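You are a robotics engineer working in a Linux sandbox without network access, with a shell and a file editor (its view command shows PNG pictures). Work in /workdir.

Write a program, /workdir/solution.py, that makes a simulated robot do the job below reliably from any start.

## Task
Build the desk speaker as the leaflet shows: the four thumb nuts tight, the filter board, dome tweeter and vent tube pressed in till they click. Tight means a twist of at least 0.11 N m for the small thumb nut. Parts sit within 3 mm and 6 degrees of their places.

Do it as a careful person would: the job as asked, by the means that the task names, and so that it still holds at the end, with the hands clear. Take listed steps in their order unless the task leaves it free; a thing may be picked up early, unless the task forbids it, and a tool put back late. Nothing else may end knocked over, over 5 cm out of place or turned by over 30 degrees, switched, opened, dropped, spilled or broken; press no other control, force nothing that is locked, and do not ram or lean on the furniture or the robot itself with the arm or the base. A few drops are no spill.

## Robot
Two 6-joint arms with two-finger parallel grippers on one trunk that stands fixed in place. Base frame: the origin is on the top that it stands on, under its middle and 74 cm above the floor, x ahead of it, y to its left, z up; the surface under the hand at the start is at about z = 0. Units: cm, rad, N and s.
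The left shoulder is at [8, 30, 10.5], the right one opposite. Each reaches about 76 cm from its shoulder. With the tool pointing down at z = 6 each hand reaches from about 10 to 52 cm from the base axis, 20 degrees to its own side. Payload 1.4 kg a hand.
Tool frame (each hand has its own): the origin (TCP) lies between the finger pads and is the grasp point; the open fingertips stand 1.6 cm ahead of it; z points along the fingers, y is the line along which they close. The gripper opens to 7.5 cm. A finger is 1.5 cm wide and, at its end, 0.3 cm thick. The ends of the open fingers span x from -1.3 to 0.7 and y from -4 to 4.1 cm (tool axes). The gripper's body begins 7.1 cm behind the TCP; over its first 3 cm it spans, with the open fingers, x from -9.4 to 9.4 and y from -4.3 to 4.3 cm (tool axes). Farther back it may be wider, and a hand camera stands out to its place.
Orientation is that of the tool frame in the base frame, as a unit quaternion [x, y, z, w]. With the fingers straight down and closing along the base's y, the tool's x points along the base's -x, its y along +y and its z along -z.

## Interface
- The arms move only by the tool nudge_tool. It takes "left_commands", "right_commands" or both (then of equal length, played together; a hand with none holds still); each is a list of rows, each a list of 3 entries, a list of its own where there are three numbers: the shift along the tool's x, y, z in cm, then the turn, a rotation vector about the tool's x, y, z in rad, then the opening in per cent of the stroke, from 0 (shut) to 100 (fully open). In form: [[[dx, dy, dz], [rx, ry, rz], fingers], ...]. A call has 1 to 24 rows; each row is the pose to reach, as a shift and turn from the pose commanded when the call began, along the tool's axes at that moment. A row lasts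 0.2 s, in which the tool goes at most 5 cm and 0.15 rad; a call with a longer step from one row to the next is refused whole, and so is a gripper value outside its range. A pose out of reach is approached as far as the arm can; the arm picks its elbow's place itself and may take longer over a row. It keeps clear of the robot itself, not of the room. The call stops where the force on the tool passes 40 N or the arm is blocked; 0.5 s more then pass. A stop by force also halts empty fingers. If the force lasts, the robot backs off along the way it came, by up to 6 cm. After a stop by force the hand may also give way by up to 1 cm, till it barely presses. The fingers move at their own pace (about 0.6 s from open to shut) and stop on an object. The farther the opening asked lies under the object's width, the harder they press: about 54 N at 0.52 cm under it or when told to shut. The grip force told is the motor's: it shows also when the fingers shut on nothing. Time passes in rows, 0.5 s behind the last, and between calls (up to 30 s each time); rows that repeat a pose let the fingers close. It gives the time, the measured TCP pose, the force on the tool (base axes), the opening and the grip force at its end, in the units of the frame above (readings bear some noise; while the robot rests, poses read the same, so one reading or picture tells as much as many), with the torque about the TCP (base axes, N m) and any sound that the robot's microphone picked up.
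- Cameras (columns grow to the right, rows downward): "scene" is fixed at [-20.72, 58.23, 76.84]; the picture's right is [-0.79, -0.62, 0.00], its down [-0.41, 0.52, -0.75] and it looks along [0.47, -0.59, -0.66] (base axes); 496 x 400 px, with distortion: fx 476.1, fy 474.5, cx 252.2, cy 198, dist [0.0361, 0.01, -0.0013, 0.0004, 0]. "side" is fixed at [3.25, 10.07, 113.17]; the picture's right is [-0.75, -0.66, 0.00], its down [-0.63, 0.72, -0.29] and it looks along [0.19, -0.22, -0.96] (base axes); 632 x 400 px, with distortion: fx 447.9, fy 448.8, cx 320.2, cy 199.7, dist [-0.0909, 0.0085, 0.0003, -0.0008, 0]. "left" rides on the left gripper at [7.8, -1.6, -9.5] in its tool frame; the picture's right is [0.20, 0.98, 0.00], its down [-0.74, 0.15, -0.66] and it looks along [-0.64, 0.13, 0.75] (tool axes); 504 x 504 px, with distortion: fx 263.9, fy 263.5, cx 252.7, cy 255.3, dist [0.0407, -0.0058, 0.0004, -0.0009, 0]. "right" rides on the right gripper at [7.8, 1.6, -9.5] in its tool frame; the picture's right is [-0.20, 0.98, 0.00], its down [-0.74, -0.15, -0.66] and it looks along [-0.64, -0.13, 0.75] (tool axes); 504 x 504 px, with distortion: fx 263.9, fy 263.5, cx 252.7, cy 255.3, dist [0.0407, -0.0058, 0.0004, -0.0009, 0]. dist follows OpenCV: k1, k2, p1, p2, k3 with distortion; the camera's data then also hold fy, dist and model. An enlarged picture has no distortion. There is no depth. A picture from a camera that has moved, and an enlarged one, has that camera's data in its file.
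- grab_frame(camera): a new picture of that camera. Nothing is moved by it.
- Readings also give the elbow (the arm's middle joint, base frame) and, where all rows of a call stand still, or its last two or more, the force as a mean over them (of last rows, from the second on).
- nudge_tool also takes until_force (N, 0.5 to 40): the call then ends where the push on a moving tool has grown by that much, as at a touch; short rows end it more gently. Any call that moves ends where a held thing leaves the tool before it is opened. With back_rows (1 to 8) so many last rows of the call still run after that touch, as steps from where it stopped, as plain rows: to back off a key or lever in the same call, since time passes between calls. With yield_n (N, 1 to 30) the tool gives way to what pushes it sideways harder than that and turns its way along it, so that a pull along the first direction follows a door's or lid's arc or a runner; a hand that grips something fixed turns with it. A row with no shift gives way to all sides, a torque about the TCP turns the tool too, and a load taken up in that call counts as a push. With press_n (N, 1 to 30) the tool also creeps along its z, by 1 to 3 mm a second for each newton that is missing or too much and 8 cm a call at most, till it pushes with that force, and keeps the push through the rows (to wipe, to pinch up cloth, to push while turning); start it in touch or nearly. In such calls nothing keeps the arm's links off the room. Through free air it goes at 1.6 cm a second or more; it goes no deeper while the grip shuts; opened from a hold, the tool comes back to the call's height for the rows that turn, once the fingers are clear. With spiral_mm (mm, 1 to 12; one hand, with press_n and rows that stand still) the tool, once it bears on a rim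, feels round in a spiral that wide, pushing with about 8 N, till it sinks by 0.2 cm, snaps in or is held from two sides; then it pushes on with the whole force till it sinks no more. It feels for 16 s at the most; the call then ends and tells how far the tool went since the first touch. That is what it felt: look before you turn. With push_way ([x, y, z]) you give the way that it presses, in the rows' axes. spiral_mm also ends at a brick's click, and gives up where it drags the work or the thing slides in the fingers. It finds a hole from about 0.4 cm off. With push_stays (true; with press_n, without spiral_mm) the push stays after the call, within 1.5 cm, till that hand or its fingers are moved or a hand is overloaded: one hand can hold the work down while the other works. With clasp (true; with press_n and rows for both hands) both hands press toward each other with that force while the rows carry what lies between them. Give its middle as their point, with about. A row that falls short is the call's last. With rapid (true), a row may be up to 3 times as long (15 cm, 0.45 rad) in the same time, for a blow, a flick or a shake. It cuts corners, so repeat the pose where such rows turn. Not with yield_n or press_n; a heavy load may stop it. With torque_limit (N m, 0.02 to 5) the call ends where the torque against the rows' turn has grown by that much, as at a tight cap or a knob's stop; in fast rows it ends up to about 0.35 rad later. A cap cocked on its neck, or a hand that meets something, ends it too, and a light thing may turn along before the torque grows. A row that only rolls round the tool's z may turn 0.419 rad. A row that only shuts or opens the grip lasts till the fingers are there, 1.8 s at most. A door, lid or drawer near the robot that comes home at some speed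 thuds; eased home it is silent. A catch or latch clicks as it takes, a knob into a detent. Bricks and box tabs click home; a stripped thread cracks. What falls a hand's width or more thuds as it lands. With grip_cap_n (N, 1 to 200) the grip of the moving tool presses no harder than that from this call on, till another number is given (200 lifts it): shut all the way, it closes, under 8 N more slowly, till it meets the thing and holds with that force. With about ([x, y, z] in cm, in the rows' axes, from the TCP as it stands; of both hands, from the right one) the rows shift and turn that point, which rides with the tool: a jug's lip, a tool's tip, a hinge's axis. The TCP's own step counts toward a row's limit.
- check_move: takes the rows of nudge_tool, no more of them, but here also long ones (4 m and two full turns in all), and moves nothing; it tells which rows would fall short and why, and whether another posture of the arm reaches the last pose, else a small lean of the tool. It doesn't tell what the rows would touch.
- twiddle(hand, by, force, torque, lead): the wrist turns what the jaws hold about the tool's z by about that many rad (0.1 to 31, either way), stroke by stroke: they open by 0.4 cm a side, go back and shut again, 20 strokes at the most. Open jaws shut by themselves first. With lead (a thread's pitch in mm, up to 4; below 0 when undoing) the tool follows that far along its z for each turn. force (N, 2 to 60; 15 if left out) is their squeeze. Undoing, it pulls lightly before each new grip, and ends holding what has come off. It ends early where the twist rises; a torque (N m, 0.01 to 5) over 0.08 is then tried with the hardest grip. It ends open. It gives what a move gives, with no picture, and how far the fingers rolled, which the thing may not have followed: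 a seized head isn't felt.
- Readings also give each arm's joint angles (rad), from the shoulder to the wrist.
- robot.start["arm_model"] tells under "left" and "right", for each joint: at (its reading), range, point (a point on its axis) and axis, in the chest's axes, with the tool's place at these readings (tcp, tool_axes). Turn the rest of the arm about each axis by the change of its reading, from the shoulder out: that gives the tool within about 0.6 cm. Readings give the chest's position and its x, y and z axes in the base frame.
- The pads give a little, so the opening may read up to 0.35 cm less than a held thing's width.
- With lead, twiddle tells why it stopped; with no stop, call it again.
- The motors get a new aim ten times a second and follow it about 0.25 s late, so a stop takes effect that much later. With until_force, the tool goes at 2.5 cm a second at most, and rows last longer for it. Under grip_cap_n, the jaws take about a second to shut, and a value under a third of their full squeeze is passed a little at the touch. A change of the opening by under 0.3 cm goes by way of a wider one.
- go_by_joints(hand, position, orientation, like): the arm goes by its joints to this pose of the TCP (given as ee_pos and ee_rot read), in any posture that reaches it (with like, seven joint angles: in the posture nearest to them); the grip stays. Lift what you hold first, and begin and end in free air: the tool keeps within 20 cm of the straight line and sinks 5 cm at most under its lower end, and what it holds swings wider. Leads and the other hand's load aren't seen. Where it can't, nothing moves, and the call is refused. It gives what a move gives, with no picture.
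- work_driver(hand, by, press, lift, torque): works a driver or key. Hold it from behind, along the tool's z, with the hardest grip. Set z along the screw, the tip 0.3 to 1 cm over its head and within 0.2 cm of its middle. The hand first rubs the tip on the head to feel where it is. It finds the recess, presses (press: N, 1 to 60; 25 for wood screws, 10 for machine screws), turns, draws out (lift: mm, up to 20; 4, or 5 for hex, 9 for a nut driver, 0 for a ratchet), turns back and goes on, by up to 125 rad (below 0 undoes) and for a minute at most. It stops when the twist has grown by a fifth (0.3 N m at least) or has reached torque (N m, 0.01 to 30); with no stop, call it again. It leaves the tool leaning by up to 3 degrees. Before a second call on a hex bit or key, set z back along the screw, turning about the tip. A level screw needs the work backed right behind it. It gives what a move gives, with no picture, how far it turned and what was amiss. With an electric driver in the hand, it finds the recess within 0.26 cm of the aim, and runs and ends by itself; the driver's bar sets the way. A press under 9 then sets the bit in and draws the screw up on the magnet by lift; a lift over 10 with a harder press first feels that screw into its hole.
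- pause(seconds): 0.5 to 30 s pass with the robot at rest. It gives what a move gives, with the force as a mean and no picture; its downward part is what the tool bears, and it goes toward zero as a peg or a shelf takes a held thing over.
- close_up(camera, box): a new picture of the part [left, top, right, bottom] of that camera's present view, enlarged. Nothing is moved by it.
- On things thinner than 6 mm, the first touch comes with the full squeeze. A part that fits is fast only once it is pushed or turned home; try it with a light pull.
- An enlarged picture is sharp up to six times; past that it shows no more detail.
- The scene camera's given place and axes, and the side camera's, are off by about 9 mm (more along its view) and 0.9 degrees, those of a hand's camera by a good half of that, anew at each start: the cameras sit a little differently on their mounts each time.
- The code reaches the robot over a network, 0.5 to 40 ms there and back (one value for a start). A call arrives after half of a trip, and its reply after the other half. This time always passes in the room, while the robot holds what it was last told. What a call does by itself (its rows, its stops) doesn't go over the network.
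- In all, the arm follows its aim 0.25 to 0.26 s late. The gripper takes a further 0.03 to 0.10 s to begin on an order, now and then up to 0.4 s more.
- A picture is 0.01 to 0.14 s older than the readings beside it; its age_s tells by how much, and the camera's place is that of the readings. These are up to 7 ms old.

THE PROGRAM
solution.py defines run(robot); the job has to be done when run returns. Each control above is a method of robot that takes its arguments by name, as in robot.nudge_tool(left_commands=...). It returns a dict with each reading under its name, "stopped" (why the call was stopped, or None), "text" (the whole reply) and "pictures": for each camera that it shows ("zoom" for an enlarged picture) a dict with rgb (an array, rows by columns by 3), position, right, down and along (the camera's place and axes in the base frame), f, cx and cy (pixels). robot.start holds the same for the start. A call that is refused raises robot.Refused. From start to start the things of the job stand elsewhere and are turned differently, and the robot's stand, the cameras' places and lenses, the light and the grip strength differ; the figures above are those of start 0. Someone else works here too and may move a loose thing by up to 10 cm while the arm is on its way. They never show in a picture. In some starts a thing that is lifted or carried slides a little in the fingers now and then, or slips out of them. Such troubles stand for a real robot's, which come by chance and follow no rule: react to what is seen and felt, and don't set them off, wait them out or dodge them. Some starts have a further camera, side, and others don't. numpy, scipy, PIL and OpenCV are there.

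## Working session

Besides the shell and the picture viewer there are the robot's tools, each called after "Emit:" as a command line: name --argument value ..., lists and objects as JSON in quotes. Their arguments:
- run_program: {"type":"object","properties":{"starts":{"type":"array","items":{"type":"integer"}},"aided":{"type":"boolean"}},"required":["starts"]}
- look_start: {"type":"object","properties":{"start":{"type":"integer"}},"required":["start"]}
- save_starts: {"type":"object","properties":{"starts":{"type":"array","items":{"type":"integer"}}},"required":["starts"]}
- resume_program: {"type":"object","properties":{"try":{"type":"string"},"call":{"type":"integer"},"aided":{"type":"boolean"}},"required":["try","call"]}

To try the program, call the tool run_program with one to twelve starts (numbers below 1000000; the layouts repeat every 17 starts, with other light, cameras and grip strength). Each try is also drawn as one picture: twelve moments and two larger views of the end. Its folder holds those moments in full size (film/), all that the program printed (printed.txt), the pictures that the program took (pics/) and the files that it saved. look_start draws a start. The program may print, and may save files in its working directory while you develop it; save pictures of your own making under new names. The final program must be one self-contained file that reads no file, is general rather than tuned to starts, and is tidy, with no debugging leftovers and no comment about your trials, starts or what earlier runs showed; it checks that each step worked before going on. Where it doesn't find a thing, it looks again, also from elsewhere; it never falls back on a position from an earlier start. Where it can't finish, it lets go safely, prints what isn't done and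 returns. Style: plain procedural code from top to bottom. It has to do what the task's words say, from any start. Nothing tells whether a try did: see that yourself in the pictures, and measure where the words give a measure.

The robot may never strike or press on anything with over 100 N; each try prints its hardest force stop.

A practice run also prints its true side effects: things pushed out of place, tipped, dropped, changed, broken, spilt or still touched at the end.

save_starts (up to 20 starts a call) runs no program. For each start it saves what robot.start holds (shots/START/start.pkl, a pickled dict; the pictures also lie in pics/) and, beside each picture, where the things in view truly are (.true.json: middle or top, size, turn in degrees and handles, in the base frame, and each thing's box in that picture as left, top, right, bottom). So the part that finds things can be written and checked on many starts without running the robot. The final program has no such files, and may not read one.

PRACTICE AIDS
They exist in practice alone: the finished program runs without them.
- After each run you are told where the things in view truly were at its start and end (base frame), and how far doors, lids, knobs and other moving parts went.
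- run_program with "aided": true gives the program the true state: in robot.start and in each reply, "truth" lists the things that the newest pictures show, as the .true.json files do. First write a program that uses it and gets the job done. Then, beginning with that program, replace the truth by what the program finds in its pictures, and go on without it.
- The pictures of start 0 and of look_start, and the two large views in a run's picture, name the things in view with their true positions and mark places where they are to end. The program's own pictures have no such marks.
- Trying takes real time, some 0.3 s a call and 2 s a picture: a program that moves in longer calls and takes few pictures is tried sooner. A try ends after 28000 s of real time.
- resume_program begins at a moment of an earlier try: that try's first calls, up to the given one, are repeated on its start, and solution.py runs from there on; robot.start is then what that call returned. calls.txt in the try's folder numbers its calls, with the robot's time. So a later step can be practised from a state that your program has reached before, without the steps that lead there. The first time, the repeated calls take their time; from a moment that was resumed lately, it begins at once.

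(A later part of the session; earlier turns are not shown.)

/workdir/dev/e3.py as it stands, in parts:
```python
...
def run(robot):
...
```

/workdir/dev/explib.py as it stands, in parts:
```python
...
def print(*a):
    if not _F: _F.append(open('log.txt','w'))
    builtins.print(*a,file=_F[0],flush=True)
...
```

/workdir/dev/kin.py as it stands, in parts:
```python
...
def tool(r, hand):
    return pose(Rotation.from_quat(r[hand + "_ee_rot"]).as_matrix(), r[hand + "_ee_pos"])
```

```bash
cd /workdir
mkdir -p src && python3 - <<'E'
k=open('dev/kin.py').read(); v=open('dev/vis.py').read()
head='''"""Builds the desk speaker: finds the parts with the hand cameras, then fits them in the leaflet's order."""
import cv2
import numpy as np
from scipy.spatial import ConvexHull
from scipy.spatial.transform import Rotation

W = {}  # All that is known of the robot and the bench during a run.


# ---------------------------------------------------------------- poses

def rx(a):
    return np.array([[1, 0, 0], [0, np.cos(a), -np.sin(a)], [0, np.sin(a), np.cos(a)]])


def ry(a):
    return np.array([[np.cos(a), 0, np.sin(a)], [0, 1, 0], [-np.sin(a), 0, np.cos(a)]])


def rz(a):
    return np.array([[np.cos(a), -np.sin(a), 0], [np.sin(a), np.cos(a), 0], [0, 0, 1]])


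def pose(R, p=0):
    T = np.eye(4)
    T[:3, :3], T[:3, 3] = R, p
    return T


def at(x, y, z, yaw=0):
    return pose(rz(yaw), (x, y, z))


def inv(T):
    return pose(T[:3, :3].T, -T[:3, :3].T @ T[:3, 3])


def apply(T, points):
    return np.asarray(points) @ T[:3, :3].T + T[:3, 3]


def twist(x):
    return pose(cv2.Rodrigues(np.array(x[3:], float))[0], x[:3])


def untwist(T):
    return np.r_[T[:3, 3], Rotation.from_matrix(T[:3, :3]).as_rotvec()]


def adjoint(T):
    R, (x, y, z) = T[:3, :3], T[:3, 3]
    A = np.zeros((6, 6))
    A[:3, :3], A[3:, 3:], A[:3, 3:] = R, R, np.array([[0, -z, y], [z, 0, -x], [-y, x, 0]]) @ R
    return A


def upright(T, z):
    return at(T[0, 3], T[1, 3], z, np.arctan2(T[1, 0] - T[0, 1], T[0, 0] + T[1, 1]))
'''
open('src/0head.py','w').write(head)
E
cat > src/2shapes.py <<'E'
# ---------------------------------------------------------------- shapes

# Colours as (lightness, red - green, blue - green) of the logarithms, with their spreads.
COLOURS = {
    "mat": ((-0.07, -0.205, -0.18), (0.3, 0.033, 0.033)),
    "oak": ((0.1, 0.21, -0.5), (0.45, 0.08, 0.12)),
    "walnut": ((-0.45, 0.28, -0.28), (0.42, 0.09, 0.09)),
    "pale": ((0.25, 0.19, -0.34), (0.38, 0.06, 0.08)),
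    "ply": ((0.35, 0.13, -0.21), (0.38, 0.065, 0.085)),
    "black": ((-0.65, -0.01, -0.02), (0.4, 0.05, 0.055)),
    "hole": ((-1.1, 0.3, -0.35), (0.5, 0.2, 0.22)),
    "grey": ((0.1, -0.01, 0.01), (0.3, 0.035, 0.035)),
    "slate": ((-0.35, -0.04, -0.01), (0.42, 0.045, 0.055)),
    "green": ((-0.48, -0.5, -0.32), (0.3, 0.14, 0.09)),
    "blue": ((-0.2, -0.42, 0.48), (0.3, 0.12, 0.14)),
    "copper": ((-0.5, 0.46, -0.72), (0.42, 0.14, 0.35)),
    "yellow": ((0.0, 0.15, -0.82), (0.3, 0.06, 0.14)),
    "brass": ((-0.3, 0.18, -1.0), (0.45, 0.1, 0.22)),
    "steel": ((0.15, 0.0, -0.03), (0.38, 0.05, 0.07)),
}
COLOUR_NAMES = list(COLOURS)
SIDES = (-1, 1)
CORNERS = [(a, b) for a in SIDES for b in SIDES]


def solid(points, colour, hole=False):
    """A convex piece; a hole is cut out of the pieces listed before it."""
    points = np.array(points, float)
    hull = ConvexHull(points)
    planes = hull.equations
    face, k = np.nonzero(hull.neighbors > np.arange(len(planes))[:, None])
    other = hull.neighbors[face, k]
    bent = np.sum(planes[face, :3] * planes[other, :3], 1) < 0.9999
    face, k, other = face[bent], k[bent], other[bent]
    return dict(points=points, ends=np.c_[hull.simplices[face, (k + 1) % 3], hull.simplices[face, (k + 2) % 3]],
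                faces=np.stack([planes[face, :3], planes[other, :3]], 1), colour=COLOUR_NAMES.index(colour), hole=hole,
                planes=planes[np.unique(np.round(planes, 4) + 0.0, axis=0, return_index=True)[1]])


def box(xs, ys, zs, colour):
    return solid([(x, y, z) for x in xs for y in ys for z in zs], colour)


def circle(radius):
    sides = 32 if radius > 0.77 else 16
    angles = np.arange(sides) * 2 * np.pi / sides
    return np.c_[np.cos(angles), np.sin(angles)] * (1 + np.pi ** 2 / sides ** 2 / 3)


def lathe(x, y, profile, colour, hole=False):
    """A round piece from its (radius, height) profile."""
    ring = circle(max(r for r, z in profile))
    return solid([(x + r * c, y + r * s, z) for r, z in profile for c, s in ring], colour, hole)


def bore(x, y, radius, zs, colour):
    return lathe(x, y, [(radius, z) for z in zs], colour, True)


def shape(*solids):
    first = np.cumsum([0] + [len(s["points"]) for s in solids])
    points = np.vstack([s["points"] for s in solids])
    middle = (points.min(0) + points.max(0)) / 2
    return dict(points=points, ends=np.vstack([s["ends"] + n for s, n in zip(solids, first)]),
                faces=np.vstack([s["faces"] for s in solids]), planes=np.vstack([s["planes"] for s in solids]).astype(np.float32),
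                starts=np.cumsum([0] + [len(s["planes"]) for s in solids])[:-1],
                colour=np.array([s["colour"] for s in solids]), hole=np.array([s["hole"] for s in solids]),
                middle=middle, radius=np.linalg.norm(points - middle, axis=1).max())


def cabinet_shape():
    pieces = [box((-11.5, 11.5), (-7, 7), (0, 1.2), "oak"), lathe(-4.6, 0, [(0.52, 1.2), (0.52, 2.4), (0.32, 3.2)], "pale")]
    for k in SIDES:
        pieces += [box((-9.1, 9.1), (7 * k, 5.8 * k), (1.2, 7.2), "oak"), box((11.5 * k, 10.3 * k), (-4.6, 4.6), (1.2, 7.2), "oak"),
                   box((6.2 + 2.02 * k, 6.2 + 2.35 * k), (-3.15, 3.15), (1.2, 1.58), "hole"),
                   box((4.18, 8.22), (2.82 * k, 3.15 * k), (1.2, 1.58), "hole")]
    for a, b in CORNERS:
        pieces += [box((11.5 * a, 9.1 * a), (7 * b, 4.6 * b), (1.2, 7.2), "walnut"), bore(10.3 * a, 5.8 * b, 0.41, (5.3, 7.2), "hole"),
                   box((1.8 + 0.48 * a, 1.8 + 1.08 * a), (5.2 * b, 5.8 * b), (1.2, 6.95), "pale")]
    return shape(*pieces)


def gripper_shape(hand, gap):
    half, side = gap / 2, 1 if hand == "right" else -1
    pieces = [box((0.68, -4), (side * (-half - 2.5), side * (3.3 - half)), (-6.2, -6.65), "black"),
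              box((-0.6, -9.4), (-4.2, 4.2), (-7.1, -14), "black")]
    for k in SIDES:
        tip, knee, root = ([(x, k * (half + y), z) for x in (0.68, back) for y in (inner, outer)] for z, back, inner, outer in FINGER)
        pieces += [solid(tip + knee, "black"), solid(knee + root, "black"),
                   box((0.68, -6.6), (k * (half + 0.52), k * (half + 2.5)), (-5.09, -5.9), "black")]
    return shape(*pieces)


# Sections of a finger: tool z, its back edge, and its inner and outer face beyond half the opening.
FINGER = ((1.6, -0.4, -0.045, 0.33), (-0.87, -2.69, 0.107, 0.736), (-5.09, -6.6, 0.368, 2.495))
SHAPES = {
    "mat": shape(box((-300, 300), (-300, 300), (-1, 0), "mat")),
    "cabinet": cabinet_shape(),
    "baffle": shape(box((-11.5, 11.5), (-7, 7), (0, 1.2), "oak"), bore(-4.6, 0, 4.04, (0, 1.2), "oak"),
                    bore(6.2, 2.7, 1.72, (0, 1.2), "oak"), bore(6.2, -3.4, 1.52, (0, 1.2), "oak"),
                    *[bore(10.3 * a, 5.8 * b, 0.42, (0, 1.2), "hole") for a, b in CORNERS],
                    *[lathe(-4.6 + 3.32 * a, 3.32 * b, [(0.225, 1.2), (0.225, 2.6)], "steel") for a, b in CORNERS]),
    "holder": shape(box((-2.5, -0.54), (-7.5, 7.5), (0, 1.75), "pale"), box((0.54, 8.5), (-7.5, 7.5), (0, 1.75), "pale"),
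                    box((-0.54, 0.54), (-7.5, 7.5), (0, 0.6), "pale"), *[bore(6, 1.8 * n, 0.42, (0.6, 1.75), "hole") for n in (-3, -1, 1, 3)]),
    "brace": shape(box((-0.45, 0.45), (-5.75, 5.75), (0, 5.9), "ply"),
                   *[solid([(x, 2.6 * k + 1.52 * c, 2.6 + 1.52 * s) for x in (-0.45, 0.45) for c, s in circle(1.52)], "ply", True) for k in SIDES]),
    "driver": shape(lathe(0, 0, [(3, 0), (3, 2)], "black"), lathe(0, 0, [(2.5, 2), (3.9, 3.62)], "black"),
                    lathe(0, 0, [(5.5, 3.62), (5.5, 4.02)], "black"), *[bore(3.32 * a, 3.32 * b, 0.3, (3.62, 4.02), "black") for a, b in CORNERS],
                    lathe(0, 0, [(1.1, 2.8), (3.245, 4.02)], "yellow", True),
                    lathe(0, 0, [(1.12, 2.8), (1.12, 5), (0.97, 5.9), (0.56, 6.7), (0.1, 7)], "copper")),
    "board": shape(box((-2, 2), (-2.8, 2.8), (0, 0.6), "green"), box((-1.39, 1.39), (-2.29, -0.9), (0.6, 2.6), "blue"),
                   lathe(0, 1.1, [(1.4, 0.6), (1.4, 0.8)], "black"), lathe(0, 1.1, [(1.26, 0.8), (1.26, 2.4)], "copper"),
                   lathe(0, 1.1, [(1.4, 2.4), (1.4, 2.6)], "black")),
    "ring": shape(lathe(0, 0, [(2.6, 0), (2.7, 0.1), (2.7, 2.1), (2.6, 2.2)], "grey"), bore(0, 0, 0.6, (0, 2.2), "slate")),
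    "tweeter": shape(lathe(0, 0, [(1.7, 0), (1.7, 1.8)], "black"), lathe(0, 0, [(2.6, 1.8), (2.6, 2.6), (2.5, 2.7)], "black"),
                     lathe(0, 0, [(1.2, 2.1), (2, 2.7)], "black", True), lathe(0, 0, [(1.08, 2.1), (0.78, 2.35), (0.3, 2.5)], "slate")),
    "tube": shape(lathe(0, 0, [(1.5, 0), (1.5, 3.6)], "slate"), lathe(0, 0, [(2, 3.6), (2, 4.4), (1.9, 4.5)], "slate"),
                  lathe(0, 0, [(1.26, 3.98), (1.59, 4.5)], "slate", True), bore(0, 0, 1.26, (0, 4.03), "slate")),
    "nut": shape(lathe(0, 0, [(0.555, 0), (0.555, 0.52)], "brass"),
                 lathe(0, 0, [(0.82, 0.52), (0.886, 0.585), (0.886, 1.335), (0.82, 1.4)], "brass"), bore(0, 0, 0.3, (0, 1.4), "brass")),
    "dowel": shape(lathe(0, 0, [(0.285, 0), (0.39, 0.105), (0.39, 2.895), (0.285, 3)], "walnut")),
}
# The mast between the arms, and what rides on the frame of each joint.
MAST = shape(lathe(0, 0, [(4.5, 0), (4.5, 10)], "slate"), lathe(0, 0, [(2.5, 10), (2.5, 40)], "slate"))
LIMBS = (shape(box((-4, 4), (-10, 10), (-10.5, -9.5), "black"), lathe(0, 0, [(4.5, -9.5), (4.5, 4)], "black")),
         shape(box((-4, 4), (-4, 4), (-4, 30), "steel")), shape(box((-4, 28), (-3.5, 3.5), (-1, 9.5), "steel")),
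         shape(box((-4, 4), (-4, 4), (-11, 3.5), "black")), shape(box((-4, 4), (-4, 4), (-5, 3), "black")))
E
cat > src/1arm.py <<'E'
# ---------------------------------------------------------------- the arms

HANDS = ("left", "right")
BASE = {"left": np.array([6.0, 30.0, 10.5]), "right": np.array([6.0, -30.0, 10.5])}
SIGN = {"left": np.array([-1.0, 1, 1, 1, 1, 1]), "right": np.array([1.0, 1, 1, 1, -1, -1])}
LOW = np.array([-2.583, -1.536, 0.42, -1.536, 0.035, -2.059])
HIGH = np.array([3.019, 2.059, 3.054, 1.536, 3.107, 2.059])
LINKS = np.array([(0, 0, 0), (2, 0, 0), (0, 0, 26.405), (24.5, 0, 6.0), (0, 0, -7.4), (0, 0, 0)])
AXES = np.eye(3)[[2, 1, 1, 1, 0, 2]]
ZERO = np.array([0, 0, 1, 1, 1, 0]) * np.pi / 2
DOWN = np.diag([-1.0, 1.0, -1.0])
FLANGE = pose(DOWN, (-4.4, 0, -16.63))


def chain(hand, q, errors=None):
    """Frames of the six joints, each after its turn, and of the tool."""
    T, frames = pose(np.eye(3), BASE[hand]), []
    for k, angle in enumerate(SIGN[hand] * (q - ZERO)):
        T = T @ pose((rz, ry, ry, ry, rx, rz)[k](angle), LINKS[k])
        T = T if errors is None else T @ twist(errors[k])
        frames.append(T)
    return np.array(frames + [T @ FLANGE if errors is None else T @ FLANGE @ twist(errors[6])])


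def joint_angles(hand, T):
    """Angles that bring the tool of a faultless arm to a pose; out of reach the elbow comes out straight."""
    wrist = T @ inv(FLANGE)
    x, y, z = wrist[:3, 3] - BASE[hand]
    yaw = np.arctan2(y, x)
    M = rz(-yaw) @ wrist[:3, :3]
    pitch = np.arctan2(M[0, 2], M[2, 2])
    out, up = np.hypot(x, y) - 2 + 7.4 * np.sin(pitch), z + 7.4 * np.cos(pitch)
    upper, fore = 26.405, np.hypot(24.5, 6.0)
    bend = np.arccos(np.clip((out ** 2 + up ** 2 - upper ** 2 - fore ** 2) / (2 * upper * fore), -1, 1))
    shoulder = np.arctan2(out, up) - np.arctan2(fore * np.sin(bend), upper + fore * np.cos(bend))
    elbow = bend + np.arctan2(6.0, 24.5)
    turns = [yaw, shoulder, elbow - np.pi / 2, pitch + np.pi / 2 - shoulder - elbow, -np.arcsin(np.clip(M[1, 2], -1, 1)), np.arctan2(M[1, 0], M[1, 1])]
    return SIGN[hand] * turns + ZERO


def joint_room(q):
    return min((q - LOW).min(), (HIGH - q).min())


def camera_mount(hand):
    s = 1 if hand == "left" else -1
    axes = np.array([[0.2025 * s, -0.7385, -0.6431], [0.9792, 0.1528 * s, 0.1329 * s], [0, -0.6567, 0.7542]])
    return twist(untwist(pose(axes, (7.8, -1.62 * s, -9.48))))
E
cat > src/3est.py <<'E'
# ---------------------------------------------------------------- one Kalman filter for the arms' faults and the things' poses

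ARM_STATES = 72
OFFSET, SAG, PLAY, SLACK, MOUNT = (np.arange(42 + 6 * k, 48 + 6 * k) for k in range(5))
SLACK_SPREAD = np.array([0.04] * 3 + [0.0018] * 3)
ARM_SPREAD = np.r_[[0.2] * 3, [0.012] * 3, np.tile([0.1] * 3 + [0.006] * 3, 6), [0.045] * 6, [0.01] * 6, [0.003] * 6,
                   SLACK_SPREAD, 0.3, 0.3, 0.6, [0.007] * 3]
FIT_NOISE = np.diag(np.square([0.012] * 3 + [0.0012] * 3))
LINK_MASSES = np.array([0, 0.6, 1.0, 0.6, 0.5, 0.9])


def true_tool(hand, q):
    """Where the tool really is at these joint readings, and how that depends on the state."""
    frames, states = chain(hand, q), W[hand]["states"]
    centres = (frames[:-1, :3, 3] + frames[1:, :3, 3]) / 2
    E = np.eye(42, ARM_STATES)
    for k in range(6):
        lever, axis = LINK_MASSES[k:] @ (centres[k:] - frames[k, :3, 3]), frames[k, :3, :3] @ AXES[k]
        torque = (axis[1] * lever[0] - axis[0] * lever[1]) / 40
        E[6 * k + 3:6 * k + 6, [OFFSET[k], SAG[k], PLAY[k]]] = np.outer(AXES[k], (SIGN[hand][k], torque, W[hand]["play"][k]))
    E[36:, SLACK] = np.eye(6)
    frames = chain(hand, q, (E @ W["x"][states]).reshape(7, 6))
    J = np.zeros((6, len(W["x"])))
    J[:, states] = np.hstack([adjoint(inv(frames[6]) @ frame) for frame in frames]) @ E
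    return frames[6], J


def readings_for(hand, T):
    """The joint readings at which the tool really is at this pose."""
    aim = T
    for _ in range(4):
        q = joint_angles(hand, aim) - W["x"][W[hand]["states"][OFFSET]]
        aim = aim @ inv(true_tool(hand, q)[0]) @ T
    return q


def placed(thing):
    """Pose of a hand, camera or thing in the base frame, and how that depends on the state."""
    if thing is None:
        return np.eye(4), np.zeros((6, len(W["x"])))
    if "q" in thing:
        return true_tool(thing["hand"], thing["q"])
    (T, J), slot = placed(thing["on"]), thing["slot"]
    offset = thing["T"] @ twist(W["x"][slot])
    J = adjoint(inv(offset)) @ J
    J[:, slot] += np.eye(6)
    return T @ offset, J


def where(thing):
    return placed(thing)[0]


def relative(viewer, thing):
    """Pose of a thing as seen from another, how that depends on the state, and its covariance."""
    (V, by_viewer), (T, by_thing) = placed(viewer), placed(thing)
    J = by_thing - adjoint(inv(T) @ V) @ by_viewer
    return inv(V) @ T, J, J @ W["P"] @ J.T + FIT_NOISE


def put(thing, on, T, spread):
    """Forgets a thing's pose and starts from this one, given in the frame of what it is on."""
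    if "slot" not in thing:
        thing["slot"] = np.arange(6) + len(W["x"])
        W["x"], W["P"] = np.pad(W["x"], (0, 6)), np.pad(W["P"], (0, 6))
    slot = thing["slot"]
    W["x"][slot], W["P"][slot], W["P"][:, slot] = 0, 0, 0
    thing.update(on=on, T=T)
    loosen(thing, spread)


def loosen(thing, spread):
    W["P"][np.ix_(thing["slot"], thing["slot"])] += np.diag(np.square(spread)) if np.ndim(spread) == 1 else spread


def fuse(camera, thing, T, information):
    """Iterated update with a fitted pose and the information of its edges."""
    x, P = W["x"], W["P"]
    for _ in range(3):
        expected, J, S = relative(camera, thing)
        W["x"] = x + P @ J.T @ np.linalg.solve(S, untwist(inv(expected) @ T) + J @ (W["x"] - x))
    P = P - P @ J.T @ np.linalg.solve(np.eye(6) + information @ S, information) @ J @ P
    W["P"] = (P + P.T) / 2


def read_arms(reply):
    for hand in HANDS:
        arm = W[hand]
        q = np.delete(np.array(reply[hand + "_joint angles"], float), 2)
        frames = chain(hand, q)
        J = np.array([np.cross(s * frame[:3, :3] @ axis, frames[6, :3, 3] - frame[:3, 3]) for frame, axis, s in zip(frames, AXES, SIGN[hand])])
        q = q + J @ np.linalg.solve(J.T @ J + 100 * np.eye(3), reply[hand + "_ee_pos"] - frames[6, :3, 3])
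        moved, slack = q - arm.get("q", q), arm["states"][SLACK]
        kept = np.exp(-np.linalg.norm(moved) / 0.4)
        W["x"][slack] *= kept
        W["P"][slack] *= kept
        W["P"][:, slack] *= kept
        W["P"][slack, slack] += (1 - kept ** 2) * SLACK_SPREAD ** 2
        gap = reply[hand + "_finger_gap"]
        arm.update(q=q, play=np.clip(arm["play"] + moved * SIGN[hand] / 0.004, -1, 1), gap=gap, shape=gripper_shape(hand, gap))


def begin(robot):
    W.clear()
    W.update(robot=robot, x=np.zeros(2 * ARM_STATES), P=np.diag(np.tile(ARM_SPREAD, 2) ** 2), things=[], rng=np.random.default_rng(0),
             views=[], unseen=np.ones(len(CELLS)), tall=np.zeros(len(CELLS)), bare=np.zeros(len(CELLS), bool), cameras={})
    for k, hand in enumerate(HANDS):
        W[hand] = dict(hand=hand, kind="gripper", states=np.arange(ARM_STATES) + k * ARM_STATES, play=np.zeros(6), opening=7.5, load=None)
        W["cameras"][hand] = dict(name=hand, on=W[hand], T=camera_mount(hand), slot=W[hand]["states"][MOUNT], balance=None)
    for name, picture in robot.start["pictures"].items():
        if name not in HANDS:
            W["cameras"][name] = dict(name=name, balance=None)
            axes = np.array([picture["right"], picture["down"], picture["along"]]).T
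            put(W["cameras"][name], None, twist(untwist(pose(axes, picture["position"]))), [0.6, 0.6, 1.2, 0.012, 0.012, 0.012])
    read_arms(robot.start)
E
python3 - <<'E'
import pickle
s=pickle.load(open('/workdir/shots/0/start.pkl','rb')); print({k:(v if k!='rgb' else v.shape) for k,v in s['pictures']['scene'].items()}); print(s['pictures'].keys(), type(s['left_ee_pos']))
L=pickle.load(open('/workdir/runs/006_start6/log.pkl','rb')); e=[e for e in L if 'zoom' in e['pictures']][1]; print(e['args']['box'],e['pictures'],e.keys(),e['text'][:300]); print(L[0].keys()); print(L[0]['text'])
E
```

```text
{'position': array([-20.72,  58.23,  76.84]), 'right': array([-0.7856, -0.6187,  0.    ]), 'down': array([-0.4081,  0.5182, -0.7516]), 'along': array([ 0.465 , -0.5905, -0.6597]), 'f': 476.1, 'cx': 252.2, 'cy': 198.0, 'fy': 474.5, 'dist': array([ 0.0361,  0.01  , -0.0013,  0.0004,  0.    ]), 'model': 'radial', 'age_s': 0.094, 'rgb': (400, 496, 3)}
dict_keys(['scene', 'right', 'left', 'side']) <class 'list'>
[105.50870674076214, 0.0, 393.39753517870423, 287.8888284379421] {'zoom': {'position': array([18.23,  8.  , 36.65]), 'right': array([-0.996 , -0.0034, -0.0898]), 'down': array([-0.0199,  0.9828,  0.1833]), 'along': array([ 0.0877,  0.1844, -0.979 ]), 'f': 467.6, 'cx': 257.2, 'cy': 442.7, 'age_s': 0.046, 'rgb': None}} dict_keys(['stopped', 'text', '1.77 times; it has an f, cx and cy of its own', 'truth', 'pictures', 'tag', 'args', 'last', 'call']) 1.77 times; it has an f, cx and cy of its own
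dict_keys(['stopped', 'text', 'time', 'left_ee_pos', 'left_ee_rot', 'left_ft_force', 'left_moment', 'left_finger_gap', 'left_grasp_force', 'left_joint angles', 'left_elbow', 'right_ee_pos', 'right_ee_rot', 'right_ft_force', 'right_moment', 'right_finger_gap', 'right_grasp_force', 'right_joint angles', 'right_elbow', "left joints allow a turn about the tool's z of", 'chest position', 'chest axes', 'truth', 'pictures', 'tag', 'args', 'last', 'call'])
time: 1.8
left_ee_pos: [35.06, 29.85, 21.9]
left_ee_rot: [0.0, 0.976, -0.001, 0.216]
left_ft_force: [2.2, -0.2, 3.7]
left_moment: [-0.01, 0.01, -0.02]
left_finger_gap: 7.5
left_grasp_force: 0.0
left_joint angles: [0.005, -0.103, 0.0, 1.557, 1.253, 1.573, 0.005]
left_elbow: [5.55, 29.77, 36.98]
right_ee_pos: [39.66, -29.65, 12.22]
right_ee_rot: [-0.001, 1.0, 0.002, -0.013]
right_ft_force: [1.0, 1.4, 0.0]
right_moment: [-0.02, 0.01, -0.01]
right_finger_gap: 7.52
right_grasp_force: 0.1
right_joint angles: [0.007, 0.452, 0.0, 1.283, 1.431, 1.566, 0.005]
right_elbow: [19.39, -29.94, 34.1]
left joints allow a turn about the tool's z of: [2.094, -2.094]
chest position: [0.02, 0.01, 10.5]
chest axes: [[1.0, 0.0, 0.0], [0.0, 1.0, 0.0], [0.0, 0.0, 1.0]]
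```

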